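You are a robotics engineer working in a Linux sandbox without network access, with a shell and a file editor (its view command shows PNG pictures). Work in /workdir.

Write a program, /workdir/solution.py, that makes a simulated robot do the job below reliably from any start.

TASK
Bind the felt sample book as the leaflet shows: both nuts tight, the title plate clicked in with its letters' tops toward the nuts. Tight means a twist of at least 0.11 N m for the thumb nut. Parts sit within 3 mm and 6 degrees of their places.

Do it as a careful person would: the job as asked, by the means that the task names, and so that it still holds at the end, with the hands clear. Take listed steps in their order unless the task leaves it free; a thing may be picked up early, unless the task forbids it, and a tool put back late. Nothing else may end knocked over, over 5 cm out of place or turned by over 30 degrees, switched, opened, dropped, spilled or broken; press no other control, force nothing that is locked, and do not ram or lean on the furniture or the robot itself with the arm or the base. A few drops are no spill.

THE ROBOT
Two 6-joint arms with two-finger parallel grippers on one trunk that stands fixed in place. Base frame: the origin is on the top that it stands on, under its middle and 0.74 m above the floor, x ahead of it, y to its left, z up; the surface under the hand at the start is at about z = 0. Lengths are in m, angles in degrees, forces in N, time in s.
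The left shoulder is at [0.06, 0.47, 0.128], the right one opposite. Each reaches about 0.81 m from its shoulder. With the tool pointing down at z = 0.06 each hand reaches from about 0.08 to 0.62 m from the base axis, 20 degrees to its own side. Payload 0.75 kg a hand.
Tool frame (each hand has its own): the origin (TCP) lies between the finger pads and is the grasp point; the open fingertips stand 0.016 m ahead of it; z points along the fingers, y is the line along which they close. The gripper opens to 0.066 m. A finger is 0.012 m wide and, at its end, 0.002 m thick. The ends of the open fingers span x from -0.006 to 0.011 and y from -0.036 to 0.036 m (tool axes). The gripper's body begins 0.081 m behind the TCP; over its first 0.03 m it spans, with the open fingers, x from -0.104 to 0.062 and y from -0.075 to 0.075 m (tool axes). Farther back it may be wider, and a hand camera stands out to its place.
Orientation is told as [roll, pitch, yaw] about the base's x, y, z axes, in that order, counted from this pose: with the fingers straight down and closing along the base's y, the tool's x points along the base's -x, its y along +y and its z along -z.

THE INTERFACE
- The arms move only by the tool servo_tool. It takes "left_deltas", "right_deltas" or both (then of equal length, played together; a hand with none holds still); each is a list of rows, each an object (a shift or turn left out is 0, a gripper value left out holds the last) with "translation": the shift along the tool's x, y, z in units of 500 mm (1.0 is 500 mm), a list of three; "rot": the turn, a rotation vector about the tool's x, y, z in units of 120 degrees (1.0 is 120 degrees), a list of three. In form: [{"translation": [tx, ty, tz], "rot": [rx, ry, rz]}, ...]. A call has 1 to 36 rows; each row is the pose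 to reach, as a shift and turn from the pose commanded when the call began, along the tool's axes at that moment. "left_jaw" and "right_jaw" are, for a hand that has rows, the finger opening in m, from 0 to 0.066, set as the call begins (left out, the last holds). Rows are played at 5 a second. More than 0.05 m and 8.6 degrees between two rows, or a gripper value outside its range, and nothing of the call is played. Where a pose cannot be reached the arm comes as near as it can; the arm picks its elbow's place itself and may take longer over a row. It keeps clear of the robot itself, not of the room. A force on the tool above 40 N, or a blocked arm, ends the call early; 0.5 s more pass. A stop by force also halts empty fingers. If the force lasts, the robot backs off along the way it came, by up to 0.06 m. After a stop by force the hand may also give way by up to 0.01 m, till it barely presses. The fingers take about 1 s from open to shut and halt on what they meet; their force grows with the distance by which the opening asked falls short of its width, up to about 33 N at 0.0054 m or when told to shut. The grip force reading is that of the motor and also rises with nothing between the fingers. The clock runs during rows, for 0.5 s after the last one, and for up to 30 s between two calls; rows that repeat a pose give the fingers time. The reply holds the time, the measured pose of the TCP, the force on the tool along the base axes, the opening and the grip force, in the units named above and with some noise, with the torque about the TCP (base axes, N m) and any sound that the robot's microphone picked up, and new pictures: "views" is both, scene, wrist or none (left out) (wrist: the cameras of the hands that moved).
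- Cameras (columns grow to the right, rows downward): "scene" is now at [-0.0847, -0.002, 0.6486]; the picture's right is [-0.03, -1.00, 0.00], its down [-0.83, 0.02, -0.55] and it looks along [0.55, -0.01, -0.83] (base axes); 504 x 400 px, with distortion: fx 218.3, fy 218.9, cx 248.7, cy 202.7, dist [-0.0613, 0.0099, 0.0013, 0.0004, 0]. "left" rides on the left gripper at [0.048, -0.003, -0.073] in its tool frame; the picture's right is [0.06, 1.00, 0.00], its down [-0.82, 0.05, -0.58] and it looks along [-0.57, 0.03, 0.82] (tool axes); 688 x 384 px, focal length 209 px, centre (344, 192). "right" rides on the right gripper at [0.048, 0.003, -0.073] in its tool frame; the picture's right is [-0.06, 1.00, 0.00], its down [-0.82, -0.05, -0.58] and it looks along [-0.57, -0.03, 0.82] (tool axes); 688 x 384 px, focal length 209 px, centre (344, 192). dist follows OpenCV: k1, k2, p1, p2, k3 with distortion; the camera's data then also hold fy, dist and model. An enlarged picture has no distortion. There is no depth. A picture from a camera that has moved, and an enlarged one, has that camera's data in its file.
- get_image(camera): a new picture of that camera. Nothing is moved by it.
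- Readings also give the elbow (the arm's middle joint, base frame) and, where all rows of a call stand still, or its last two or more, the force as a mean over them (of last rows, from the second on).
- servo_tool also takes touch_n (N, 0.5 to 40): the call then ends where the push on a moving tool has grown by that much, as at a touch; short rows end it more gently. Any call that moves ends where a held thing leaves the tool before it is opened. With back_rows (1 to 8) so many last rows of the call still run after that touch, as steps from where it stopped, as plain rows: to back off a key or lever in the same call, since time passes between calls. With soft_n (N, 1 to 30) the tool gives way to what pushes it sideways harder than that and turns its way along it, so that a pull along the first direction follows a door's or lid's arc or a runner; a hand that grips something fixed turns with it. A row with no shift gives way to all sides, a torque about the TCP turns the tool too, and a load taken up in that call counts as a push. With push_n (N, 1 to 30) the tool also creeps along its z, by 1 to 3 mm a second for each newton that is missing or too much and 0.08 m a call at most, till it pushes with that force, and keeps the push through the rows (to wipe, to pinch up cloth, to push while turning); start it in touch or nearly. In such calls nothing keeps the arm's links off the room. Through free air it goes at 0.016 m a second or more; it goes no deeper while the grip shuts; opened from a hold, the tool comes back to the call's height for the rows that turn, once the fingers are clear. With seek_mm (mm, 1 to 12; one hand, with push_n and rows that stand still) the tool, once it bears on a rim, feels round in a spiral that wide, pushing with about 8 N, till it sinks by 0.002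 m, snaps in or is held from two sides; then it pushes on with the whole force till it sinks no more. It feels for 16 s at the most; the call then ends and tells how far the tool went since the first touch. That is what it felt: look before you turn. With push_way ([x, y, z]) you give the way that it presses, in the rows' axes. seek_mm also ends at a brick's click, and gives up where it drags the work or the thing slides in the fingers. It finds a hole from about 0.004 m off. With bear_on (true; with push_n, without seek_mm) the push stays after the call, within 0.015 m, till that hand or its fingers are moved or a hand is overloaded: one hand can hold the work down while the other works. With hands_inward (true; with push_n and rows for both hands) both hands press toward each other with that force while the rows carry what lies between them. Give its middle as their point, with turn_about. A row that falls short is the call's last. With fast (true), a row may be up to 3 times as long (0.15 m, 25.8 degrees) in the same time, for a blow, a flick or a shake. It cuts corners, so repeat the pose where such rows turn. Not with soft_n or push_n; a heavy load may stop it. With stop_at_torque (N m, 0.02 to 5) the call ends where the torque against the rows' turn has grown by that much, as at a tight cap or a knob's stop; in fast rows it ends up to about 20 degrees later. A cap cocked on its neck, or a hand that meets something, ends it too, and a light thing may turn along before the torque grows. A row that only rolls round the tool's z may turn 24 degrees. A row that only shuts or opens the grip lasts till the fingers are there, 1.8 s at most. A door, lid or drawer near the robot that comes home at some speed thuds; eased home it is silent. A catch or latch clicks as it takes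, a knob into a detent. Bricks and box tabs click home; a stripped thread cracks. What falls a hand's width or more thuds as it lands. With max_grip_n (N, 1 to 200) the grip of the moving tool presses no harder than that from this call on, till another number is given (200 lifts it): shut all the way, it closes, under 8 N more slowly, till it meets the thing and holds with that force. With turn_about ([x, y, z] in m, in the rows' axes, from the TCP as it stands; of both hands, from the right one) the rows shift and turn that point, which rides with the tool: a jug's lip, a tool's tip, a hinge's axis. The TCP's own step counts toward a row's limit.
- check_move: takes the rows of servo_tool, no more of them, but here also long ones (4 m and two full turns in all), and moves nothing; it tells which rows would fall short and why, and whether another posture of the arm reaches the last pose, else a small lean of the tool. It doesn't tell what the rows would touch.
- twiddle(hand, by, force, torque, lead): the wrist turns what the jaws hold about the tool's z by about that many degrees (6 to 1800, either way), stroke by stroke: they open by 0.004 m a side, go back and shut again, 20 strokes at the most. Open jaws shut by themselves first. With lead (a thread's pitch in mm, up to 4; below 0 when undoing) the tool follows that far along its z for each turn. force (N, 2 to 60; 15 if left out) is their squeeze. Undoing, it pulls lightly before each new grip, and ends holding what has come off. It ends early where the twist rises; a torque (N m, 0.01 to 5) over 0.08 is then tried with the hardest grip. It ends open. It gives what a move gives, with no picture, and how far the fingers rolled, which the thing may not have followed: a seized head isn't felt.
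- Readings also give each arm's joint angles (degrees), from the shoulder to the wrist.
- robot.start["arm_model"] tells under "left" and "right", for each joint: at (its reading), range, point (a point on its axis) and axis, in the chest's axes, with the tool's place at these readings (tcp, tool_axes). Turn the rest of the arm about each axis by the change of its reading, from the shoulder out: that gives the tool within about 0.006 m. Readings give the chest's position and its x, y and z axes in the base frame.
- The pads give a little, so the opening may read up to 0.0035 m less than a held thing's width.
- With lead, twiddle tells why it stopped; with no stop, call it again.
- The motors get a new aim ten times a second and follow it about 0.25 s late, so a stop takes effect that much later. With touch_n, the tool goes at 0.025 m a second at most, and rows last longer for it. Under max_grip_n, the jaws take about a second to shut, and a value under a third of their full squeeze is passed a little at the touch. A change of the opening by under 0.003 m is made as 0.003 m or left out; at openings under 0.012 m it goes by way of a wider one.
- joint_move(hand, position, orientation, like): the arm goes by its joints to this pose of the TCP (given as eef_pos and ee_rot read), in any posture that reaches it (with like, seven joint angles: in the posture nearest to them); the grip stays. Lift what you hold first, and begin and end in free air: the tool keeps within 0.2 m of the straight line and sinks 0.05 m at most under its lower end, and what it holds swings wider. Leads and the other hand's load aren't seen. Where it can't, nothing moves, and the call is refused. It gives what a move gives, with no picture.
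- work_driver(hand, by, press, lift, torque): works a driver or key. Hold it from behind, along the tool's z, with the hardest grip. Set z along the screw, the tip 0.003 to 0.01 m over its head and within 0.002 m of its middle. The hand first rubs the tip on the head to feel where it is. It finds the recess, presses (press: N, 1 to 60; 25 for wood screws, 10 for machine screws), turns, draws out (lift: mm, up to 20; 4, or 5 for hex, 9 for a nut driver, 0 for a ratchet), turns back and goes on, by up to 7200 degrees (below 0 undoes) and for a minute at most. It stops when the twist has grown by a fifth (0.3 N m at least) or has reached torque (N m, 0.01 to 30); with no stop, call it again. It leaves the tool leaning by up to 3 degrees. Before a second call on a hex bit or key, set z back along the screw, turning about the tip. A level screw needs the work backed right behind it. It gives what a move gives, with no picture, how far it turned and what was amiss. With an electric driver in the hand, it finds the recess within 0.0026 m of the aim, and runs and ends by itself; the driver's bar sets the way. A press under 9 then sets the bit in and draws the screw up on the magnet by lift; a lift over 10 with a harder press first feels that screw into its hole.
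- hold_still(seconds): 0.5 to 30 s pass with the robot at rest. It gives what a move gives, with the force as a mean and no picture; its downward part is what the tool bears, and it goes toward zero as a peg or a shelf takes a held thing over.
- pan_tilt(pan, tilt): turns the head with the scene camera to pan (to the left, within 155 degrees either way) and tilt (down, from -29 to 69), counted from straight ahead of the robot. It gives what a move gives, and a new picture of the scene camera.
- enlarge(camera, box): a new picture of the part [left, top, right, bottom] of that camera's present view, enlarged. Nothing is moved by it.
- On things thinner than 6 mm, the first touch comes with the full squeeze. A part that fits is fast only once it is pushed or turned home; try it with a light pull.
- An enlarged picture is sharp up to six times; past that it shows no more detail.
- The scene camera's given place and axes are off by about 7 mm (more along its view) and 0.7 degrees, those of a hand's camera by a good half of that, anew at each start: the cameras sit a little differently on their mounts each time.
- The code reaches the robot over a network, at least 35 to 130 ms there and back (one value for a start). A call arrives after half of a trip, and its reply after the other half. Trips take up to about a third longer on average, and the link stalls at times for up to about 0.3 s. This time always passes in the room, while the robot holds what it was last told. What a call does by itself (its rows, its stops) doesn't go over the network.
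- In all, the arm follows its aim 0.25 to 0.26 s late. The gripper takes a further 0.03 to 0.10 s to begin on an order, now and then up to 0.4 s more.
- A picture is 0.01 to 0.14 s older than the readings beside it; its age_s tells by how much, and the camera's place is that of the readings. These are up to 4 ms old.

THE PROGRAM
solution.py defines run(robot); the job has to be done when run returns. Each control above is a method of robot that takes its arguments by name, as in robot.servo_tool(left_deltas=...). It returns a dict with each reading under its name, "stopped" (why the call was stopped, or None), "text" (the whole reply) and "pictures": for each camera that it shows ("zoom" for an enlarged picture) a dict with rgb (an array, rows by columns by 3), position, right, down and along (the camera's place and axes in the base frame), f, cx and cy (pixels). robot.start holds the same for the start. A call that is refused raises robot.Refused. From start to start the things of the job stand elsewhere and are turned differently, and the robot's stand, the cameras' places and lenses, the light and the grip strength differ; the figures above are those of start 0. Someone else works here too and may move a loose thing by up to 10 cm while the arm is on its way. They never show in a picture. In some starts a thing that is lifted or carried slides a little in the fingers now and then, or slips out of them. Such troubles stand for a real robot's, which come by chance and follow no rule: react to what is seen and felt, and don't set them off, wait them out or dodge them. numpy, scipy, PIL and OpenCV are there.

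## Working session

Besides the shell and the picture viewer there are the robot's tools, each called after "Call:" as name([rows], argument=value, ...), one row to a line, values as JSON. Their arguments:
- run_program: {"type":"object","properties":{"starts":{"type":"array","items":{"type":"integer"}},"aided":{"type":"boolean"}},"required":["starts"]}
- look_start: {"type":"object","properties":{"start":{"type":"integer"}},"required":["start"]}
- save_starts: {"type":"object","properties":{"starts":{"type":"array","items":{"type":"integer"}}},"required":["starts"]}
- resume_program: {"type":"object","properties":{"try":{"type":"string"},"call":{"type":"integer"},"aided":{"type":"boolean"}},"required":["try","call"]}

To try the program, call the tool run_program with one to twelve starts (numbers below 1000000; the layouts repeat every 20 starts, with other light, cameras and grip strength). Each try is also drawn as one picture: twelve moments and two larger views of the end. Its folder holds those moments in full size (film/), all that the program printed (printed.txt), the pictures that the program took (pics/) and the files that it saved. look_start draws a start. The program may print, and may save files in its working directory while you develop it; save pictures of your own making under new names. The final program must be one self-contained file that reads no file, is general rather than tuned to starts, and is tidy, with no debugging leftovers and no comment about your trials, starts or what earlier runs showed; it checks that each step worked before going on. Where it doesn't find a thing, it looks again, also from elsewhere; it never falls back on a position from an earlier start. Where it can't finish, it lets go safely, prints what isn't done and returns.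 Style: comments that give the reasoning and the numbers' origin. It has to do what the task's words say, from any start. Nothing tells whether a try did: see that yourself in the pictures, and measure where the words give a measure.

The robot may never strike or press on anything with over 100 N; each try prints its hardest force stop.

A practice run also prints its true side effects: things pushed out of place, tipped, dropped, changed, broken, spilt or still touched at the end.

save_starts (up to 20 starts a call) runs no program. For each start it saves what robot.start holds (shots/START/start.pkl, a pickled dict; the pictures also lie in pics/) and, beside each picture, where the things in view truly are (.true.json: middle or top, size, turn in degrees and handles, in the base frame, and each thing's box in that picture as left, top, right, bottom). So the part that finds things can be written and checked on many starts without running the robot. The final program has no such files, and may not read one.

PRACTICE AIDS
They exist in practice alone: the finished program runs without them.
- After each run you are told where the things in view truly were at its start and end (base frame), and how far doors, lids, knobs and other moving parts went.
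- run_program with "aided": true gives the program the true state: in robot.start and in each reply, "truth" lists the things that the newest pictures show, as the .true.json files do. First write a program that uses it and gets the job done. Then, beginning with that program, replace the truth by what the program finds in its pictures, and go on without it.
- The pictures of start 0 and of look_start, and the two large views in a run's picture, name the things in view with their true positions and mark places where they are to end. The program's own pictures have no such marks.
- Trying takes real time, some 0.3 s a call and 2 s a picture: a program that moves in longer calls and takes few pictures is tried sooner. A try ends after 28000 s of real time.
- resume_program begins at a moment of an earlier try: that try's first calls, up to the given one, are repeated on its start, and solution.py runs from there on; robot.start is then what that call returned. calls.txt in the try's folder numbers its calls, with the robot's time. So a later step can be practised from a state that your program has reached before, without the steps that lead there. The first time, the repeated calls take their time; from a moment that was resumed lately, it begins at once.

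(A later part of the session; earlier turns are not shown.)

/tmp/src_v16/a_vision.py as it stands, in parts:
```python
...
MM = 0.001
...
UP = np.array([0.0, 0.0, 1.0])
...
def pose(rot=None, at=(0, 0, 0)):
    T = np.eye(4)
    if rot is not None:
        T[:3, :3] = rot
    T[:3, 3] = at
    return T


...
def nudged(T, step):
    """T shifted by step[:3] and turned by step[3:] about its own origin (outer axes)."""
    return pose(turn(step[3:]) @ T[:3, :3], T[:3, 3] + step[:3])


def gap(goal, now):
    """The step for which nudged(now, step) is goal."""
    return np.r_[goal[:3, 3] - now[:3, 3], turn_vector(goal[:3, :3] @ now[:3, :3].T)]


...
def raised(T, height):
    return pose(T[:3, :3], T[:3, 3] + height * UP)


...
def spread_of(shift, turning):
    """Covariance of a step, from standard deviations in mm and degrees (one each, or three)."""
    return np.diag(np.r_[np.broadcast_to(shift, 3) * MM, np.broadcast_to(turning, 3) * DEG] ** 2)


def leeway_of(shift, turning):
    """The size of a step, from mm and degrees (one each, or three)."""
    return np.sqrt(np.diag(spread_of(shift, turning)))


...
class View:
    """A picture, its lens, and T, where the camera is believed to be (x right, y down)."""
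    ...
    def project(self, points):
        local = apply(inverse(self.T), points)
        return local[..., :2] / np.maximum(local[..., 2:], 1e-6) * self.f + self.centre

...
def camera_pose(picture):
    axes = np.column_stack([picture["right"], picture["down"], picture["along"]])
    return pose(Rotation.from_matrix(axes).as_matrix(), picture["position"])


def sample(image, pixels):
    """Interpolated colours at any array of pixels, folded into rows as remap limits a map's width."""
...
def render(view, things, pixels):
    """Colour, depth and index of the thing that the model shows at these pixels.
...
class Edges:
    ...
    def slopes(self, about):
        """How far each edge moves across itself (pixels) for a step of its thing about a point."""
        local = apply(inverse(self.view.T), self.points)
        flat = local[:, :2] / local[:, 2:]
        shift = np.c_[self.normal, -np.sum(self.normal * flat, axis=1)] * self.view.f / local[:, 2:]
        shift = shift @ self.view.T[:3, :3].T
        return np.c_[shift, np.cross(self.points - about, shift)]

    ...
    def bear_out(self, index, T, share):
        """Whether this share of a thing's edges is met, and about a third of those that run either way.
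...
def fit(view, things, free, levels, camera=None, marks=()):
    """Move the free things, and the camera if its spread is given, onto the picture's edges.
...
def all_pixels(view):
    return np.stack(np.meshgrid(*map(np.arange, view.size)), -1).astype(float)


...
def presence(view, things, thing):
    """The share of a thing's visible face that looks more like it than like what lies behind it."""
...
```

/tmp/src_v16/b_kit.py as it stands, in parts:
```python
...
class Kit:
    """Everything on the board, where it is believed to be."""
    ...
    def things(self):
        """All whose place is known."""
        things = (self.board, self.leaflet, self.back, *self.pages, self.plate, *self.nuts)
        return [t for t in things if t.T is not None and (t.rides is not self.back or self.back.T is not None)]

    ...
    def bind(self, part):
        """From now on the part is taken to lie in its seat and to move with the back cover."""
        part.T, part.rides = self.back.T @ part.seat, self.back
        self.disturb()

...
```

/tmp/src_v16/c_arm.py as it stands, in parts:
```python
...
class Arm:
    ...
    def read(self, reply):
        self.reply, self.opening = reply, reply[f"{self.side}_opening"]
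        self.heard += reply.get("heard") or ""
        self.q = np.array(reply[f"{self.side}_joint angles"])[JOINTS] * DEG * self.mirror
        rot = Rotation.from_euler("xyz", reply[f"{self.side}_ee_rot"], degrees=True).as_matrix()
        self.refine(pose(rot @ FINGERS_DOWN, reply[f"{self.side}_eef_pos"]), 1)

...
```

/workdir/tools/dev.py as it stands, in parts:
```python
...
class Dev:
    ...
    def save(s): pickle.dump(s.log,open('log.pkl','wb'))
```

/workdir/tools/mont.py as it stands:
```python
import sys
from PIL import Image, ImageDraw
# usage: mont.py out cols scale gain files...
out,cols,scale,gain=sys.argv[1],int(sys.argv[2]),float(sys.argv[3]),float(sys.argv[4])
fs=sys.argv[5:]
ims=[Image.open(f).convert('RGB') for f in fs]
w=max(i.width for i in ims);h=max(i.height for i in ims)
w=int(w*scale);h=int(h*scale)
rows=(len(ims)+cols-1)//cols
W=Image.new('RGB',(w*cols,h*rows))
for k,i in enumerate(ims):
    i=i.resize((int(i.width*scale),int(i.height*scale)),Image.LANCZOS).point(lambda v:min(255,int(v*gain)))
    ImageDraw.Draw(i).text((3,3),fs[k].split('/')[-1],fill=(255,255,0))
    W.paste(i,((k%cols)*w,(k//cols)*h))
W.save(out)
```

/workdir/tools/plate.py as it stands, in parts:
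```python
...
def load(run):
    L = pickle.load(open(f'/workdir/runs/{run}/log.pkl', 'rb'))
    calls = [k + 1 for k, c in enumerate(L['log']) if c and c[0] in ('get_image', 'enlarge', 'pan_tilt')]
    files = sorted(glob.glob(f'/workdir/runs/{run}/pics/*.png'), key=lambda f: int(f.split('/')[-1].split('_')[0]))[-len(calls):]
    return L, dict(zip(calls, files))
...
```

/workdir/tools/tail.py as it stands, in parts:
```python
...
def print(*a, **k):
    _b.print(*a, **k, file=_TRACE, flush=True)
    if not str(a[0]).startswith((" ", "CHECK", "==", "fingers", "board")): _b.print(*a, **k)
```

View /tmp/m298.png

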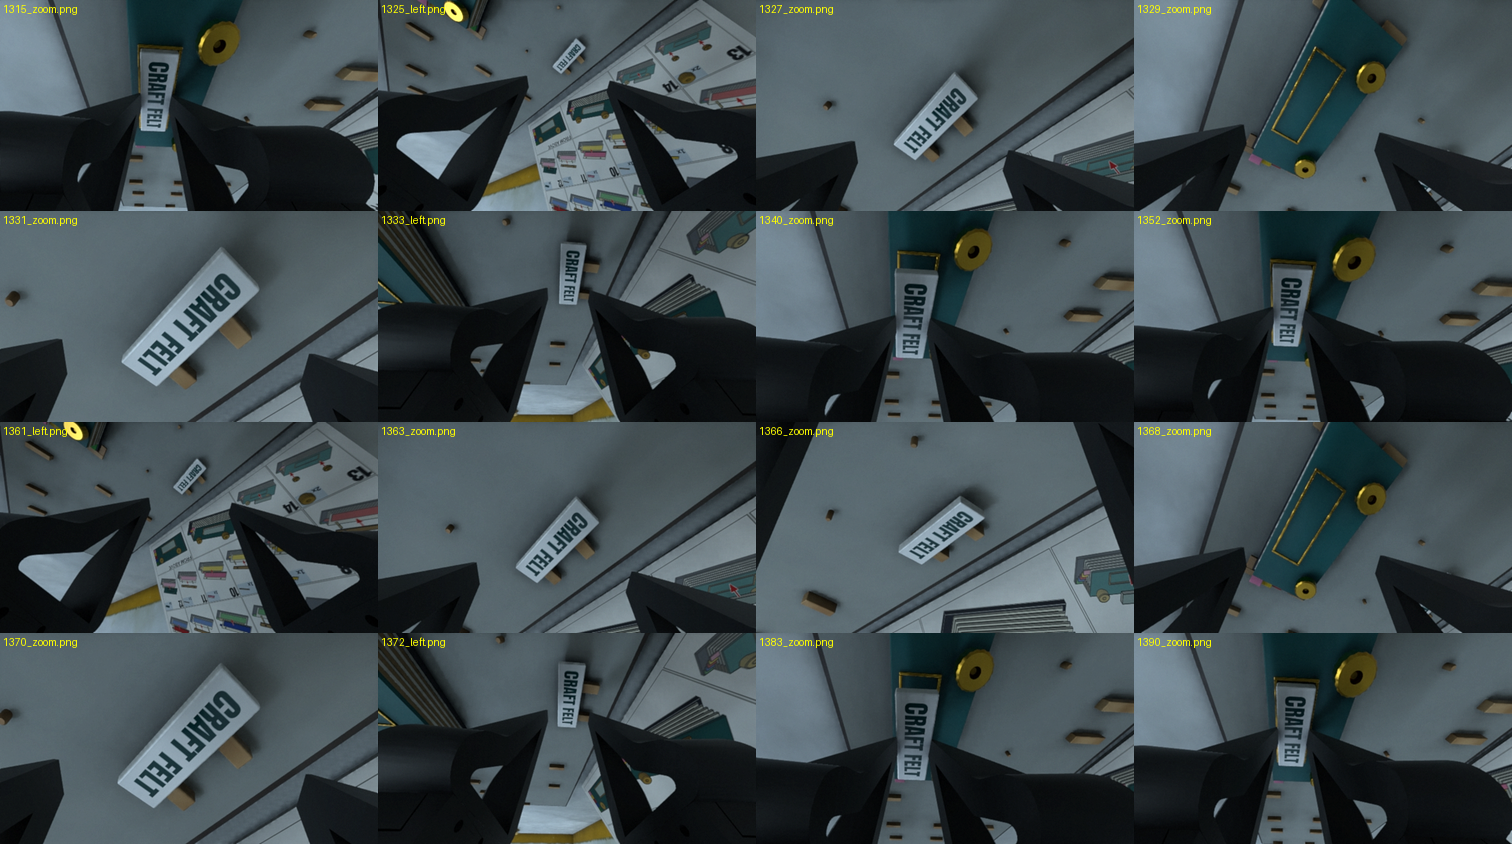

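```bash
cd /workdir; cat src/b_kit.py; sed -n '/^def fit/,/^def dark_shift/p' src/a_vision.py | head -120; grep -n "def presence" -A22 src/a_vision.py; cat runs/083_start298/pics/1390_zoom.json; cat tools/plate.py | head -40
```

```text
# ---------------------------------------------------------------- the kit
# Sizes (mm) and colours were measured in close pictures of the kit. The board's axes:
# x away from the robot, y to the left, origin on the table under its middle. A part with
# holes has its origin on its underside, midway between the holes.
# The rails and the nest are fixed to the board, so once that is found they tell where to look
# first for each part. A part that does not show there is sought all over the board.

TABLE, BOARD, RIM, WOOD = (130, 130, 126), (78, 78, 76), (42, 38, 36), (108, 82, 54)
CARD, STRIP, BRASS, BLACK, WHITE = (132, 131, 124), (96, 76, 52), (105, 76, 16), (20, 20, 20), (135, 135, 132)
FELTS = {"green": (34, 82, 34), "blue": (28, 50, 112), "red": (112, 28, 26),
         "yellow": (140, 108, 18), "pink": (130, 72, 86)}  # in the leaflet's order
LEAF_RAILS = [(-72, 175), (108, -175), (108, 175), (-72, -175), (18, 175)]
COVER_RAILS = (18, -175)
SPACER_RAILS = [(-90, 335), (0, 335), (90, 335), (-90, -335), (0, -335)]
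HOLES = [(0, 40, 3.3), (0, -40, 3.3)]  # x, y and radius
BOARD_TOP, RAIL_TOP, POST_TOP = 12 * MM, 20 * MM, 42 * MM  # the posts from the back's underside
RESTING = spread_of([0.3, 0.3, 0.15], [0.1, 0.1, 0.15])  # how far a thing at rest may be off
IN_NEST = spread_of([0.7, 0.7, 0.1], [0.1, 0.1, 0.6])  # the back cover has 1 mm of play
JOLTED = spread_of([2, 1, 0.1], [0.1, 0.1, 0.8])  # an opening finger can push it right across that


class Part(Thing):
    """A thing to be handled. T is None while it is lost, and `last` is where it was last known.

    It is gripped across `width` at `middle`, with the fingers' lowest corner `bite` below
    its underside, and it adds `rise` to the stack.
    """

    play = spread_of([0.35, 0.35, 0.4], [0.2, 0.6, 0.35])  # 6 mm holes on 5 mm posts
    near_seat = 3 * MM  # the task's tolerance
    yaw_step, look_alike = 4, (0, np.pi)  # a search's step in degrees, and the headings that it confuses
    likeness = 1.2  # of 9 at most: in a search, even a faint one is worth a closer look
    # How it may lie, as (head start in edges met, tilt, spread): flat is the likeliest.
    postures = [(10, np.zeros(3), spread_of([3, 3, 0.2], [0.2, 0.2, 3]))] + [
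        (0, np.array([x, y, 0]) * DEG, spread_of(5, [6, 10, 4]))
        for x, y in [*product((0, -14, 14), (0, -25, 25)), (0, -50), (0, 50), (0, -75), (0, 75)]]

    def __init__(self, name, solids, T, middle, width, rise, bite=1.7):
        super().__init__(name, solids, T, RESTING)
        self.middle, self.width, self.rise, self.bite = np.array(middle) * MM, width * MM, rise * MM, bite * MM
        self.last, self.home = T[:3, 3], T @ pose(at=self.middle)  # home: on its rails
        self.seat = None  # its place in the back cover's axes
        self.misses = 0  # how often in a row the fingers failed to get it
        self.faceted = solids  # with any edges that are too soft to measure by, but tell how it lies
        self.lettering = []  # solids that hide print from a search by colour

    def lose(self):
        if self.T is not None:
            self.T, self.last, self.rides = None, self.T[:3, 3], None


class Nut(Part):
    """A thumb nut: round, 18 mm wide and 13 mm high. It may stand either way up, lie on its side or lean."""

    play = spread_of([0.15, 0.15, 1], 0.5)
    near_seat = 8 * MM  # beside the post it would lie farther off; on it, it must never be lifted
    yaw_step, look_alike = 360, (0,)
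    postures = [(5, np.array([tilt, 0, 0]), spread_of([3, 3, 0.2], 0.2)) for tilt in (0, np.pi)] + [
        (0, np.array([np.cos(way), np.sin(way), 0]) * tilt * DEG, spread_of([3, 3, 1], 12))
        for tilt in (90, 55, 135) for way in np.arange(10) * np.pi / 5]

    def __init__(self, near):
        super().__init__("thumb nut", nut_solids(), near, (0, 0, 8.1), 18, 13)
        self.lose()  # the nuts have no fixed place


class Plate(Part):
    """The title plate. Its sides are as grey as the board, so that only its white face stands out there."""

    likeness = 0.6  # it differs from the board in brightness alone, and scores only 1 in the hand's shade

    def __init__(self, T):
        body = box((-10.3, 10.3), (-30.5, 30.5), (0, 5.3), WHITE)  # its rounded edges show as these
        super().__init__("title plate", [body], T, (0, 0, 0), 20, 6, bite=-1.8)
        self.faceted = [box((-10, 10), (-30, 30), zs, WHITE) for zs in ((0, 5.7), (5.7, 5.72))]
        self.lettering = [box((-5.5, 5.5), (-26, 26), (5, 5.4), None)]


def board_solids():
    """The table, the board with its rim, each part's rails, two pegs and the nest."""
    solids = [box((-600, 600), (-900, 900), (-10, 0), TABLE, edges=False),
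              box((-140, 140), (-415, 415), (0, 12), RIM),
              box((-136, 136), (-415, 415), (11, 12.5), BOARD),
              box((141, 400), (-260, 260), (0, 0.5), 0.6 * np.array(TABLE), edges=False)]  # in the leaflet's shade
    for s in (-1, 1):
        for x, y in SPACER_RAILS:
            solids.append(box((x - 14, x + 14), (y + s * 46, y + s * 54), (12, 20), WOOD))
        for x, y in LEAF_RAILS + [COVER_RAILS]:
            solids.append(box((x - 34.5, x - 8.5), (y + s * 41, y + s * 49), (12, 20), WOOD))
        solids.append(box((86, 114), (s * 12, s * 20), (12, 20), WOOD))
        solids.append(drum(35, s * 40, [(2, 12), (2, 19)], 0.8 * np.array(WOOD), sides=12))
        for t in (-1, 1):  # the corners of the nest
            solids.append(box((t * 28.3 - 60, t * 36 - 60), (s * 55.7, s * 77), (12, 15), WOOD))
            solids.append(box((t * 14.7 - 60, t * 36 - 60), (s * 69.3, s * 77), (12, 15), WOOD))
    return solids


def leaflet_solids():
    """The leaflet leans back just behind the board. It stands loose, so no hand may touch it."""
    return [Solid([(x, y, z) for x, z in ((162, 0), (172, 0), (358, 266), (348, 266)) for y in (-230, 230)],
                  TABLE, edges=False)]


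def leaf_solids(number, felt):
    """The card, its felt, and its tab, which steps along the edge from leaf to leaf."""
    return [box((-44, 8), (-57, 65), (0, 2), CARD, holes=HOLES),
            box((-40.8, -11.1), (-52.8, 61), (1.5, 4.6), felt),
            box((8 - 10.4 * number, -2.4 - 10.4 * number), (-68, -57), (0, 2), felt, edges=False)]


def cover_solids():
    """The front cover with the brass frame that takes the title plate."""
    frame = [box((-27 + s * 10.4, -27 + s * 12.1), (-28.3, 36.3), (2, 5), BRASS) for s in (-1, 1)]
    frame += [box((-39.1, -14.9), (4 + s * 30.5, 4 + s * 32.3), (2, 5), BRASS) for s in (-1, 1)]
    return [box((-44, 8), (-57, 65), (0, 3), (20, 54, 52), holes=HOLES)] + frame


def back_solids():
    posts = [drum(0, y, [(2.5, 4), (2.5, 40.9), (1.6, 42)], BRASS) for _, y, _ in HOLES]
    return [box((-46, 10), (-69, 69), (0, 4.8), (34, 36, 42))] + posts


def nut_solids():
    """Collar, cone, knurled head and top, and the bore's two dark mouths. The head mirrors the dark ground."""
    return [drum(0, 0, [(6.2, 0), (6.2, 2)], BRASS),
            drum(0, 0, [(6.2, 1.8), (8.9, 3.8)], BRASS, sides=24),
            drum(0, 0, [(8.9, 3.8), (8.9, 11.9)], 0.75 * np.array(BRASS), sides=24),
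            drum(0, 0, [(8.9, 11.9), (7.7, 13)], BRASS, sides=24),
            *[drum(0, 0, [(r, z - 0.03), (r, z + 0.03)], (40, 28, 8)) for r, z in ((3.5, 0), (2.7, 13))]]


def finger_solids(opening):
    """The fingers, from the middle of their ends: true to shape for 20 mm, masked beyond."""
    solids = []
    for s in (-1, 1):
        def level(z, xs, ys):
            return [(x, s * (opening / MM / 2 + y), z) for x in xs for y in ys]
        solids += [Solid(level(0, (-1.25, 8.85), (0, 1.55)) + level(-20, (-8.8, 12.6), (2.1, 10.6)), BLACK),
                   Solid(level(-15, (-7.7, 12.3), (1, 9)) + level(-80, (-37, 25), (5, 42)), None),
                   Solid(level(-58, (-19, 28), (16, 110)) + level(-85, (-19, 28), (16, 110)), None)]
    return solids


@lru_cache
def hand_solids(narrow, wide):
    """The room that the hand takes while its fingers go between two openings, with 1.5 mm to spare."""
    solids = [box((-104, 62), (-75, 75), (-127, -97), None), box((-45, 45), (-45, 45), (-230, -127), None),
              box((28, 67), (-25, 25), (-110, -76), None)]  # body, wrist and camera
    for s in (-1, 1):
        def level(z, xs, thickness):
            return [(x, s * y, z) for x in xs for y in (narrow / MM / 2, wide / MM / 2 + thickness)]
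        solids += [Solid(level(0, (-2.7, 10.3), 3) + level(-20, (-10.3, 14.1), 12), None),
                   Solid(level(-20, (-10.3, 14.1), 12) + level(-85, (-38, 28), 43), None)]
    return solids


class Kit:
    """Everything on the board, where it is believed to be."""

    def __init__(self, T):
        def at(x, y, z=RAIL_TOP / MM):
            return T @ pose(at=np.array([x, y, z]) * MM)
        self.board = Thing("board", board_solids(), T)
        self.leaflet = Thing("leaflet", leaflet_solids(), T)
        self.back = Part("back cover", back_solids(), at(-42, 0, 12), (-18, 0, 0), 56, 5, bite=-1)
        self.nest = self.back.T
        self.pages = []  # bottom to top, as the leaflet shows them
        for number, (colour, felt) in enumerate(FELTS.items()):
            self.pages += [
                Part(f"{colour} leaf", leaf_solids(number, felt), at(*LEAF_RAILS[number]), (-18, 0, 0), 52, 2),
                Part(f"spacer {number + 1}", [box((-8, 8), (-57, 57), (0, 2.9), STRIP, holes=HOLES)],
                     at(*SPACER_RAILS[number]), (0, 0, 0), 16, 3)]
        self.spacers = self.pages[1::2]
        self.cover = Part("front cover", cover_solids(), at(*COVER_RAILS), (-18, 0, 0), 52, 3, bite=0.4)
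        self.pages.append(self.cover)
        for page, height in zip(self.pages, np.cumsum([part.rise for part in [self.back, *self.pages]])):
            page.seat = pose(at=height * UP)
        self.plate = Plate(at(100, 0))
        self.plate.seat = self.cover.seat @ pose(at=np.array([-27, 4, 3]) * MM)
        self.nuts = [Nut(at(60, 0)), Nut(at(60, 0))]

    def things(self):
        """All whose place is known."""
        things = (self.board, self.leaflet, self.back, *self.pages, self.plate, *self.nuts)
        return [t for t in things if t.T is not None and (t.rides is not self.back or self.back.T is not None)]

    def bound(self):
        return [t for t in self.things() if t.rides is self.back]

    def book(self):
        """The back cover and what is bound to it as one part, with its middle on its top."""
        solids = [Solid(apply(part.seat, solid.corners) / MM, solid.colour,
                        edges=len(solid.edges) > 0 and part.spread is not None)
                  for part in self.bound() for solid in part.solids]
        height = sum(part.rise for part in self.bound() if part in self.pages) + self.back.rise
        return Part("book", self.back.solids + solids, self.back.T, (-18, 0, height / MM), 56, 0)

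    def nested(self, error=1.5 * MM):
        """Whether the book is in its nest, allowing for 1 mm of play there and for the pictures' error."""
        return np.abs(self.back.corners() - apply(self.nest, self.back.shape())).max() < 1 * MM + error

    def seated(self, part):
        """Whether the part lies in its seat, in any way round that has the same shape."""
        if part.seat is None:
            return False
        there = apply(self.back.T @ part.seat, part.shape())
        return np.linalg.norm(part.corners()[:, None] - there, axis=2).min(1).max() < part.near_seat

    def hangs(self, page):
        """Whether a page is jammed aslant with both holes on the posts."""
        holes = np.array(HOLES) * [MM, MM, 0]
        there = apply(inverse(self.back.T) @ page.T, holes)
        return page.T[2, 2] < np.cos(8 * DEG) and np.abs(np.abs(there) - np.abs(holes))[:, :2].max() < 2.5 * MM

    def bind(self, part):
        """From now on the part is taken to lie in its seat and to move with the back cover."""
        part.T, part.rides = self.back.T @ part.seat, self.back
        self.disturb()

    def disturb(self):
        """After a touch the book may stand anywhere in its play, and its upper parts in theirs."""
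        self.back.spread = IN_NEST
        buried = [t for t in self.bound() if t in self.pages][:-2]  # too little of these shows to fit them
        for part in self.bound():
            part.T, part.spread = self.back.T @ part.seat, None if part in buried else part.play

    def within(self, points):
        """The space where parts are sought: the board and the table around it, up to the leaflet."""
        local = apply(inverse(self.board.T), points)
        return (local[..., 0] > -0.26) & (local[..., 0] < 0.172) & (np.abs(local[..., 1]) < 0.5)
def fit(view, things, free, levels, camera=None, marks=()):
    """Move the free things, and the camera if its spread is given, onto the picture's edges.

    marks are things that stay put and tell where the camera is. levels lists (scale, reach)
    from coarse to fine. Returns the last edges, with how well each was met, and the
    covariance that is left (the camera's block first).
    """
    blocks = ([] if camera is None else [view]) + free
    stiffness = np.linalg.inv(block_diag(*[camera if b is view else b.spread for b in blocks]))
    believed = [b.T.copy() for b in blocks]
    riders = [[t for t in things if t.rides == (CAMERA if b is view else b)] for b in blocks]
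    # A step of the camera moves all that does not ride on it, the other way.
    sways = np.array([[(t is b or t in own) - (b is view) for t in things] for b, own in zip(blocks, riders)])
    wanted = [i for i, t in enumerate(things) if t in free or t in marks or t.rides in free and t.spread is not None]
    for scale, reach in levels:
        edges = Edges(view, things, wanted, scale, reach)
        slopes = np.hstack([edges.slopes(b.T[:3, 3]) * sway[edges.index, None] for b, sway in zip(blocks, sways)])
        mean = np.concatenate([gap(T, b.T) for T, b in zip(believed, blocks)])
        wide = len(blocks) == 1 and reach > 4
        step = edges.vote(slopes, mean, np.linalg.inv(stiffness)) if wide else 0 * mean
        for k in range(8):  # reweighted least squares, ever less tolerant of edges that disagree
            if k % 3 == 0:
                offsets, peak = edges.peaks(slopes @ step)
            miss = offsets - slopes @ step
            noise = scale * max(0.4, 0.7 ** k * reach / 4)
            # Neighbouring points share their errors, so four of them count as one.
            weight = np.clip((peak - 0.55) / 0.25, 0, 1) / (1 + (miss / noise / 2) ** 2) ** 2 / noise ** 2 / 4
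            information = slopes.T @ (slopes * weight[:, None]) + stiffness
            step = np.linalg.solve(information, slopes.T @ (weight * offsets) + stiffness @ mean)
        before = [b.T for b in blocks]
        for b, own in zip(blocks, step.reshape(-1, 6)):
            b.T = nudged(b.T, own)
        for b, T, own in zip(blocks, before, riders):
            carry = b.T @ inverse(T)
            believed = [carry @ was if other in own else was for was, other in zip(believed, blocks)]
            for thing in own:
                thing.T = carry @ thing.T
    edges.miss, edges.peak, edges.offsets = offsets - slopes @ step, peak, offsets  #D
    # An edge is met if its profile explains half the variance (0.7 squared), about a pixel from its place.
    edges.met = (peak > 0.7) & (np.abs(offsets - slopes @ step) < 1.2 * scale)
    return edges, np.linalg.inv(information)


def coarse_levels(blur):
    """The levels that catch edges lying off by a standard deviation of `blur` pixels."""
    scale = np.clip(blur / 4, 1, 6)
    return [] if blur < 2 else [(scale, 10)] + [(scale / 2, 4)] * int(scale > 2)


def from_above(centre, pixel, side):
    """An empty, square view straight down on a point from far up, x to the right."""
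    return View({"rgb": np.zeros((side, side, 3)), "f": 5 / pixel, "cx": side / 2, "cy": side / 2},
                pose(np.diag([1.0, -1.0, -1.0]), centre + 5 * UP))


def all_pixels(view):
    return np.stack(np.meshgrid(*map(np.arange, view.size)), -1).astype(float)


def unlike(seen, colour):
    """How badly tones match a colour, up to 9. Brightness counts least, as shadows change it."""
    return np.minimum(np.sum(((seen - tones(colour)) / [0.35, 0.13, 0.2]) ** 2, axis=-1), 9)


def true_tones(view, things, pixels):
    """The picture's tones at these pixels, with its exposure and colour cast taken out."""
    grid = all_pixels(view)[::8, ::8]
    ratio = render(view, things, grid)[0] / (sample(view.rgb, grid) + 1)
    known = np.isfinite(ratio[..., 0])
    return tones((sample(view.rgb, pixels) + 1) * (np.median(ratio[known], axis=0) if known.any() else 1))


def presence(view, things, thing):
    """The share of a thing's visible face that looks more like it than like what lies behind it."""
    flat = view.project(thing.corners())
    pixels = np.stack(np.meshgrid(*np.linspace(flat.min(0), flat.max(0), 60).T), -1).reshape(-1, 2)
    pixels = pixels[view.holds(pixels)]
    own, _, owner = render(view, things, pixels)
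    behind = render(view, [t for t in things if t is not thing], pixels)[0]
    telling = (owner == things.index(thing)) & (unlike(tones(own), behind) > 2)
    if telling.sum() < 30:
        return 0.0
    seen = true_tones(view, things, pixels[telling])
    return np.mean(unlike(seen, own[telling]) < unlike(seen, behind[telling]))


def dark_shift(view, points, span):
480:def presence(view, things, thing):
481-    """The share of a thing's visible face that looks more like it than like what lies behind it."""
482-    flat = view.project(thing.corners())
483-    pixels = np.stack(np.meshgrid(*np.linspace(flat.min(0), flat.max(0), 60).T), -1).reshape(-1, 2)
484-    pixels = pixels[view.holds(pixels)]
485-    own, _, owner = render(view, things, pixels)
486-    behind = render(view, [t for t in things if t is not thing], pixels)[0]
487-    telling = (owner == things.index(thing)) & (unlike(tones(own), behind) > 2)
488-    if telling.sum() < 30:
489-        return 0.0
490-    seen = true_tones(view, things, pixels[telling])
491-    return np.mean(unlike(seen, own[telling]) < unlike(seen, behind[telling]))
492-
493-
494-def dark_shift(view, points, span):
495-    """The shift, up to span each way, that lays these points nearest to the outline of what is dark."""
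496-    dark = cv2.threshold(view.smooth(1).mean(-1).astype(np.uint8), 0, 1, cv2.THRESH_OTSU)[1]
497-    distance = sum(cv2.distanceTransform(side, cv2.DIST_L2, 3) for side in (dark, 1 - dark))
498-    shifts = np.stack(np.meshgrid(*[np.linspace(-span, span, 25)] * 3), -1).reshape(-1, 1, 3)
499-    return shifts[sample(distance, view.project(points + shifts)).mean((1, 2)).argmin(), 0]
500-
501-
502-def likely_places(view, others, part, near, allowed):
{"position": [0.2952, 0.0945, 0.1298], "right": [0.9938, -0.0716, 0.0853], "down": [-0.1099, -0.7564, 0.6448], "along": [0.0184, -0.6502, -0.7595], "f": 253.4, "cx": 285.7, "cy": 233.3, "age_s": 0.049}import pickle, glob, json, sys, numpy as np
from PIL import Image
src = ''.join(open(f'/workdir/src/{f}.py').read() for f in ('a_vision', 'b_kit', 'c_arm', 'd_job'))
src = src.replace('    while len(found) < 3 and', '    global BEST; BEST = best.max()\n    while len(found) < 3 and')
src = src.replace('DEG))\n        best[', 'DEG)); SC.append(best.max())\n        best['); SC = []
exec(src); np.set_printoptions(suppress=True, precision=2, linewidth=200)
def load(run):
    L = pickle.load(open(f'/workdir/runs/{run}/log.pkl', 'rb'))
    calls = [k + 1 for k, c in enumerate(L['log']) if c and c[0] in ('get_image', 'enlarge', 'pan_tilt')]
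    files = sorted(glob.glob(f'/workdir/runs/{run}/pics/*.png'), key=lambda f: int(f.split('/')[-1].split('_')[0]))[-len(calls):]
    return L, dict(zip(calls, files))
def view_of(L, files, n):
    k = L['looks'][n]; f = files[k['call']]
    p = json.load(open(f[:-4] + '.json')); p['rgb'] = np.array(Image.open(f).convert('RGB'))
    return View(p, k['T']), k
def scene(k):
    kit = Kit(k['things']['board']); kit.back.T = k['things']['back cover']
    for p in kit.pages: kit.bind(p)
    for n, T in zip(kit.nuts, k['nuts']): n.T = T
    kit.plate.T = None
    return kit, kit.things() + [Thing('fingers', finger_solids(k['opening']), k['tool'], rides=CAMERA)]
def model(w=10.3, l=30.5, z=5.3, body=True):
    c = (135, 135, 132)
    return [box((-10.3, 10.3), (-30.5, 30.5), (0, 5.3), c)] + ([box((-w, w), (-l, l), (z, z + 0.02), c)] if w else [])
```

```bash
cd /workdir; d=runs/083_start298/pics; python tools/mont.py /tmp/m298b.png 2 1.1 1.5 $d/1390_zoom.png $d/1383_zoom.png $d/1285_zoom.png $d/1143_zoom.png
```

```text
(no output)
```

View /tmp/m298b.png

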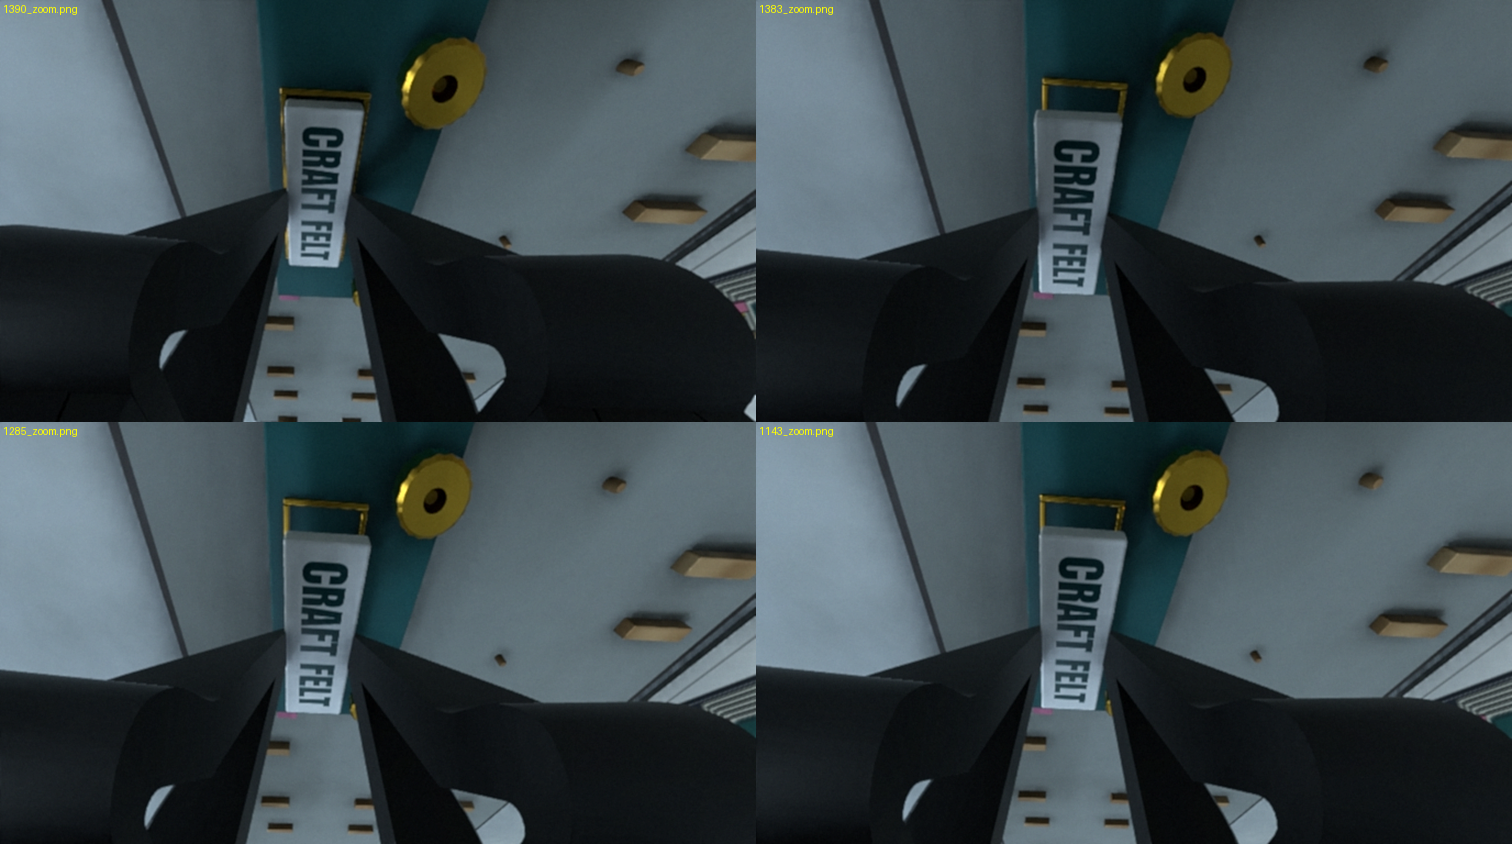

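```bash
cd /workdir; cat > /tmp/p298.py <<'E'
import json, glob, numpy as np
from PIL import Image
exec(''.join(open(f'/workdir/src/{f}.py').read() for f in ('a_vision', 'b_kit', 'c_arm', 'd_job')))
np.set_printoptions(suppress=True, precision=2, linewidth=200)
out=[]
for n, high in ((1390,0),(1352,0),(1315,0),(1260,0),(1217,0),(1187,0),(1383,1),(1340,1),(1285,1),(1143,1),(1311,1)):
    f=f'/workdir/runs/083_start298/pics/{n}_zoom'
    p=json.load(open(f+'.json')); p['rgb']=np.array(Image.open(f+'.png').convert('RGB'))
    kit=Kit(pose(at=(0.365,0.0395,0)))
    for q in kit.pages: kit.bind(q)
    for q,y in zip(kit.nuts,(40,-40)):
        q.seat=pose(at=np.array([0,y,33])*MM); kit.bind(q)
    plate=kit.plate; plate.T=None
    T=camera_pose(p)
    best=None
    for dz in (0,0.01,-0.01):
      for back in (0.0,0.012,0.02):
        view=View(p, nudged(T, np.r_[-back*T[:3,2]+dz*UP,0,0,0]))
        marks=[kit.board]+[t for t in kit.things() if t.spread is not None]
        for lv,sp in (([(6,10),(3,4)],spread_of(6,2.5)),([(2,10),(1,4),(1,2)],spread_of(2,1))):
            e,_=fit(view,kit.things(),[],lv,sp,marks)
        if best is None or e.met.sum()>best[0]: best=(e.met.sum(),view.T)
    view=View(p,best[1]); res=None
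    for dy in (-3,0,3):
        plate.T=raised(kit.back.T@plate.seat,0.002+high*0.018); plate.T[1,3]+=dy*MM
        plate.spread=spread_of([1.5,2.5,1.2],[3.5,1.5,1]); things=kit.things()
        fit(view,things,[plate],[(1.5,10)]); e,_=fit(view,things,[plate],[(1,4),(1,2)])
        if res is None or e.met.sum()>res[0].met.sum(): res=(e,plate.T)
    e,plate.T=res
    ends=np.abs(e.slopes(plate.T[:3,3])[:,:3]@plate.T[:3,:2]).argmax(1)==1
    print(n,best[0],'ends',e.met[ends].sum(),ends.sum(),'sides',e.met[~ends].sum(),(~ends).sum(),e.bear_out(things.index(plate),plate.T,0.35),'presence %.2f'%presence(view,things,plate),gap(plate.T,kit.back.T@plate.seat)/leeway_of(1,1), 'peak',e.peak[ends])
    im=np.clip(view.rgb*1.6,0,255).astype(np.uint8); im=cv2.resize(im,None,fx=2,fy=2)
    for q,m in zip(view.project(e.points),e.met): cv2.circle(im,tuple(np.int32(q*2+0.5)),2,(0,255,0) if m else (255,0,0),-1)
    out.append(im[100:600,440:760])
out.append(out[0]*0)
Image.fromarray(np.vstack([np.hstack(out[:6]),np.hstack(out[6:])])).resize((1600,833)).save('/tmp/p298.png')
E
timeout 200 python /tmp/p298.py
```

```text
1390 359 ends 13 21 sides 38 58 True presence 0.85 [-0.05 -0.17  2.42  0.69  0.2  -0.03] peak [0.78 0.78 0.78 0.78 0.79 0.78 0.8  0.81 0.79 0.78 0.76 0.76 0.77 0.69 0.66 0.67 0.66 0.67 0.68 0.67 0.7 ]
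1352 381 ends 0 21 sides 42 58 False presence 0.85 [ 0.05 -0.82  0.99 -0.55 -0.07  0.55] peak [ 0.    0.    0.    0.    0.   -0.24  0.   -0.19  0.    0.    0.    0.    0.    0.66  0.65  0.67  0.66  0.66  0.66  0.65  0.66]
1315 398 ends 0 21 sides 41 57 False presence 0.83 [-0.07 -1.53  0.93  0.9   0.22 -0.06] peak [ 0.   -0.2  -0.22  0.   -0.22 -0.17  0.   -0.16 -0.19 -0.25 -0.26 -0.26 -0.23  0.67  0.66  0.66  0.62  0.64  0.64  0.66  0.62]
1260 348 ends 14 22 sides 32 60 True presence 0.84 [0.12 0.17 3.04 0.92 0.43 0.28] peak [0.86 0.85 0.84 0.85 0.84 0.83 0.85 0.86 0.84 0.79 0.8  0.8  0.79 0.83 0.68 0.66 0.66 0.67 0.65 0.64 0.64 0.65]
1217 390 ends 14 23 sides 33 59 True presence 0.85 [ 0.34  0.19  3.5   0.71 -0.42  0.3 ] peak [0.78 0.8  0.75 0.77 0.79 0.77 0.8  0.8  0.79 0.8  0.79 0.77 0.78 0.74 0.69 0.66 0.66 0.66 0.65 0.64 0.7  0.68 0.67]
1187 353 ends 1 20 sides 25 55 False presence 0.85 [ 0.74 -1.99  3.28  3.74 -0.2  -0.18] peak [-0.15 -0.13  0.    0.    0.   -0.12 -0.19  0.    0.    0.    0.    0.    0.67  0.68  0.68  0.66  0.65  0.69  0.68  0.7 ]
1383 354 ends 14 23 sides 17 65 False presence 0.86 [-1.88 -0.75 20.41 -1.18 -0.04  1.03] peak [0.43 0.48 0.53 0.55 0.56 0.62 0.63 0.68 0.72 0.73 0.76 0.73 0.7  0.67 0.95 0.95 0.96 0.96 0.96 0.96 0.88 0.91 0.92]
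1340 359 ends 16 24 sides 17 64 False presence 0.86 [-1.56 -1.25 20.22  0.    0.29  0.28] peak [0.49 0.58 0.6  0.61 0.68 0.68 0.74 0.73 0.79 0.8  0.78 0.69 0.89 0.   0.96 0.96 0.96 0.95 0.96 0.96 0.96 0.87 0.91 0.93]
1285 366 ends 9 23 sides 17 63 False presence 0.86 [-0.09 -0.12 20.98  1.5   0.1   0.32] peak [0.48 0.58 0.62 0.64 0.69 0.72 0.77 0.79 0.8  0.83 0.82 0.81 0.81 0.45 0.44 0.43 0.42 0.42 0.43 0.43 0.44 0.73 0.75]
1143 368 ends 9 24 sides 17 65 False presence 0.86 [ 0.02 -0.05 20.99  0.88 -0.53 -0.02] peak [0.87 0.48 0.55 0.59 0.58 0.6  0.64 0.69 0.75 0.76 0.81 0.77 0.74 0.86 0.57 0.66 0.62 0.67 0.66 0.66 0.53 0.41 0.73 0.76]
1311 354 ends 15 22 sides 18 65 False presence 0.86 [-1.07 -0.9  20.53 -1.16 -0.    0.49] peak [0.45 0.59 0.62 0.67 0.7  0.7  0.72 0.74 0.76 0.82 0.81 0.   0.9  0.95 0.94 0.95 0.95 0.95 0.95 0.94 0.91 0.91]
```

View /tmp/p298.png

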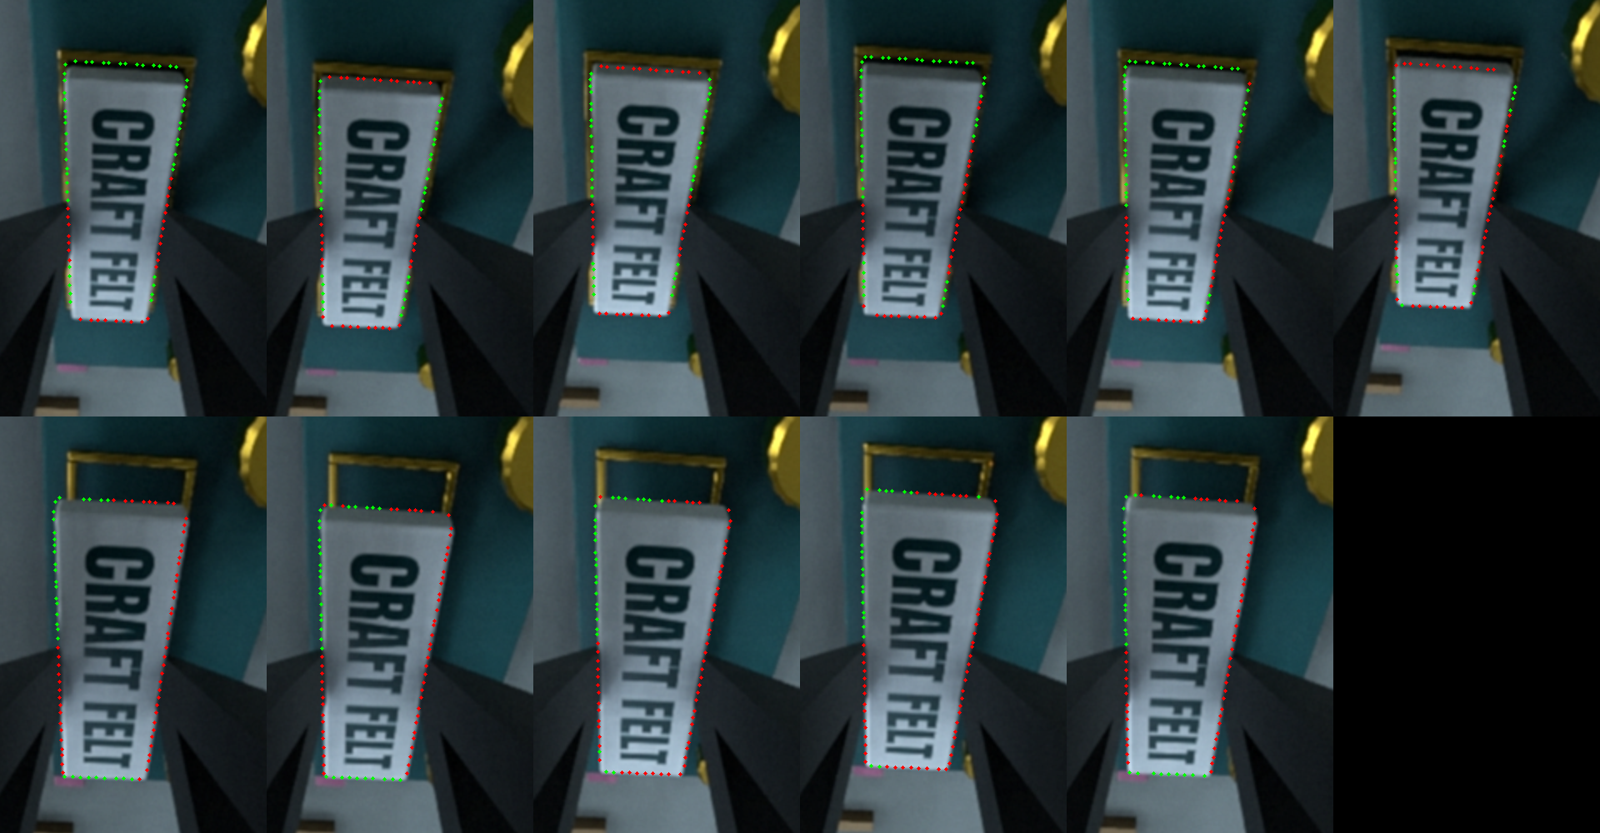

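```bash
cd /workdir; cat > /tmp/wb.py <<'E'
def balance(view, things):
    grid = all_pixels(view)[::16, ::16]
    ratio = (render(view, things, grid)[0] / (sample(view.rgb, grid) + 1)).reshape(-1, 3)
    ratio = ratio[np.isfinite(ratio[:, 0])]
    gain = np.median(ratio / ratio.mean(1, keepdims=True), axis=0) if len(ratio) else np.ones(3)
    view.rgb *= gain.astype(np.float32); view.blurred = {}
    return gain
E
sed -e 's|^np.set_printoptions|exec(open("/tmp/wb.py").read()); np.set_printoptions|' -e 's|view=View(p,best\[1\]); res=None|view=View(p,best[1]); res=None; print(balance(view,kit.things()),end=" ")|' -e "s|, 'peak',e.peak\[ends\]||" /tmp/p298.py > /tmp/p298b.py; timeout 200 python /tmp/p298b.py; grep -n "def note" -A16 tools/tail.py; grep -n "note" tools/tail.py; ls runs/078_*/log.pkl | wc -l
```

```text
[1.14 0.98 0.88] 1390 359 ends 22 22 sides 27 59 True presence 0.85 [ 0.04  0.02  2.15 -0.01  0.33 -0.05]
[1.14 0.98 0.88] 1352 381 ends 8 8 sides 35 60 True presence 0.83 [-0.07  0.08  0.64 -2.77  0.46  0.25]
[1.14 0.98 0.88] 1315 398 ends 8 8 sides 37 59 True presence 0.83 [-0.1  -0.41  0.74 -1.47  0.51 -0.19]
[1.14 0.97 0.88] 1260 348 ends 22 22 sides 25 58 True presence 0.83 [0.15 0.24 2.69 0.36 0.06 0.3 ]
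[1.14 0.98 0.88] 1217 390 ends 23 23 sides 39 59 True presence 0.84 [0.25 0.47 3.39 0.2  0.03 0.07]
[1.14 0.98 0.88] 1187 353 ends 20 22 sides 23 58 True presence 0.85 [ 0.51 -0.99  2.32  0.13  0.1  -0.03]
[1.14 0.97 0.88] 1383 354 ends 23 23 sides 55 64 True presence 0.86 [-1.81 -0.25 21.47  0.2   0.5   0.87]
[1.14 0.98 0.88] 1340 359 ends 23 24 sides 53 63 True presence 0.86 [-1.53 -0.84 20.97  0.93  0.56  0.08]
[1.14 0.98 0.88] 1285 366 ends 20 20 sides 38 65 True presence 0.86 [ 0.08 -1.   19.75 -1.05  0.12 -0.17]
[1.14 0.97 0.88] 1143 368 ends 22 23 sides 57 66 True presence 0.86 [-0.05 -0.26 20.67  0.26  0.   -0.05]
[1.14 0.98 0.88] 1311 354 ends 22 22 sides 54 65 True presence 0.85 [-1.11 -0.67 21.03 -0.45  0.32  0.23]
16:def _note(self, arm, view, things, edges, blur):
23:Binder.note = _note
12
```

```bash
cd /workdir; sed -n 1,40p tools/tail.py; python - <<'E'
import pickle
L=pickle.load(open('/workdir/runs/078_start253/log.pkl','rb'))
print(L.keys(), len(L['looks'])); k=L['looks'][40]; print({a:(type(b), getattr(b,'shape',None)) for a,b in k.items()}); print(k['things'].keys())
E
ls runs/078_start253/pics/*.png | wc -l
```

```text
# ---- development only
import pickle as _pickle, time as _time, traceback as _tb
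np.set_printoptions(suppress=True, precision=2, linewidth=200)
_LOG, _LOOKS = [], []
def _overlay(view, E, S=1.5, gain=1.6):
    im = cv2.resize(np.clip(view.rgb * gain, 0, 255).astype('u1'), None, fx=S, fy=S, interpolation=cv2.INTER_LINEAR)
    for a, n, o, m, p in zip(E.pixels, E.normal, E.offsets, E.miss, E.peak):
        a = a + n * (o - m)
        pt = lambda q: tuple(np.round(((q + 0.5) * S - 0.5) * 16).astype(int))
        c = (255, 0, 0) if p < 0.7 else (0, 255, 255) if abs(m) < 0.5 else (255, 0, 255)
        cv2.circle(im, pt(a), 14, c, -1, cv2.LINE_AA, 4)
        if p >= 0.7: cv2.line(im, pt(a), pt(a + n * m * 4), c, 1, cv2.LINE_AA, 4)
    return im
def _note(self, arm, view, things, edges, blur):
    n = len(_LOOKS)
    print(f"  look {n} call {len(_LOG)} {arm.side} blur {blur:.1f} met {edges.met.mean():.2f} of {len(edges.met)}",
          *[f"{t.name}:{edges.met[edges.index == i].sum()}/{(edges.index == i).sum()}" for i, t in enumerate(things) if t is arm.held or t is self.kit.back or t in self.kit.nuts])
    cv2.imwrite(f"look{n:03d}.jpg", _overlay(view, edges)[..., ::-1], [cv2.IMWRITE_JPEG_QUALITY, 88])
    _LOOKS.append(dict(call=len(_LOG), side=arm.side, q=arm.q, T=view.T, f=view.f, errors=arm.errors, eye=arm.eye, tool=arm.tool(), opening=arm.opening,
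                       nuts=[t.T for t in self.kit.nuts], things={t.name: t.T for t in things}, held=arm.held and arm.held.name))
Binder.note = _note
class _Logged:
    def __init__(s, robot): s._r = robot; s.start = robot.start; s.Refused = robot.Refused
    def __getattr__(s, name):
        def call(**k):
            r = getattr(s._r, name)(**k)
            _LOG.append((name, k, {a: b for a, b in r.items() if a != "pictures"}))
            if r.get("stopped"): print("  STOPPED", len(_LOG), name, r["stopped"])
            return r
        return call
def _checkpoint(self, name):
    state = dict(self.__dict__); robot = state.pop("robot")
    for a in self.arms: a.robot = None; a.reply = {k: v for k, v in a.reply.items() if k != "pictures"}
    class P(_pickle.Pickler):
        def persistent_id(s, o): return o.__name__ if isinstance(o, type) and o.__name__ in ("Arm", "Kit", "Part", "Plate", "Nut", "Thing", "Solid", "View") else None
    P(open(f"state{len(_LOG):04d}.pkl", "wb")).dump(state)
    for a in self.arms: a.robot = robot
    print("CHECKPOINT", len(_LOG), name)
dict_keys(['log', 'looks', 'moves']) 115
{'call': (<class 'int'>, None), 'side': (<class 'str'>, None), 'q': (<class 'numpy.ndarray'>, (6,)), 'T': (<class 'numpy.ndarray'>, (4, 4)), 'f': (<class 'float'>, None), 'errors': (<class 'numpy.ndarray'>, (30,)), 'eye': (<class 'numpy.ndarray'>, (4, 4)), 'tool': (<class 'numpy.ndarray'>, (4, 4)), 'opening': (<class 'float'>, None), 'nuts': (<class 'list'>, None), 'things': (<class 'dict'>, None), 'held': (<class 'NoneType'>, None)}
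dict_keys(['board', 'leaflet', 'back cover', 'green leaf', 'spacer 1', 'blue leaf', 'spacer 2', 'red leaf', 'spacer 3', 'yellow leaf', 'spacer 4', 'pink leaf', 'spacer 5', 'front cover', 'title plate', 'thumb nut', 'fingers'])
120
```

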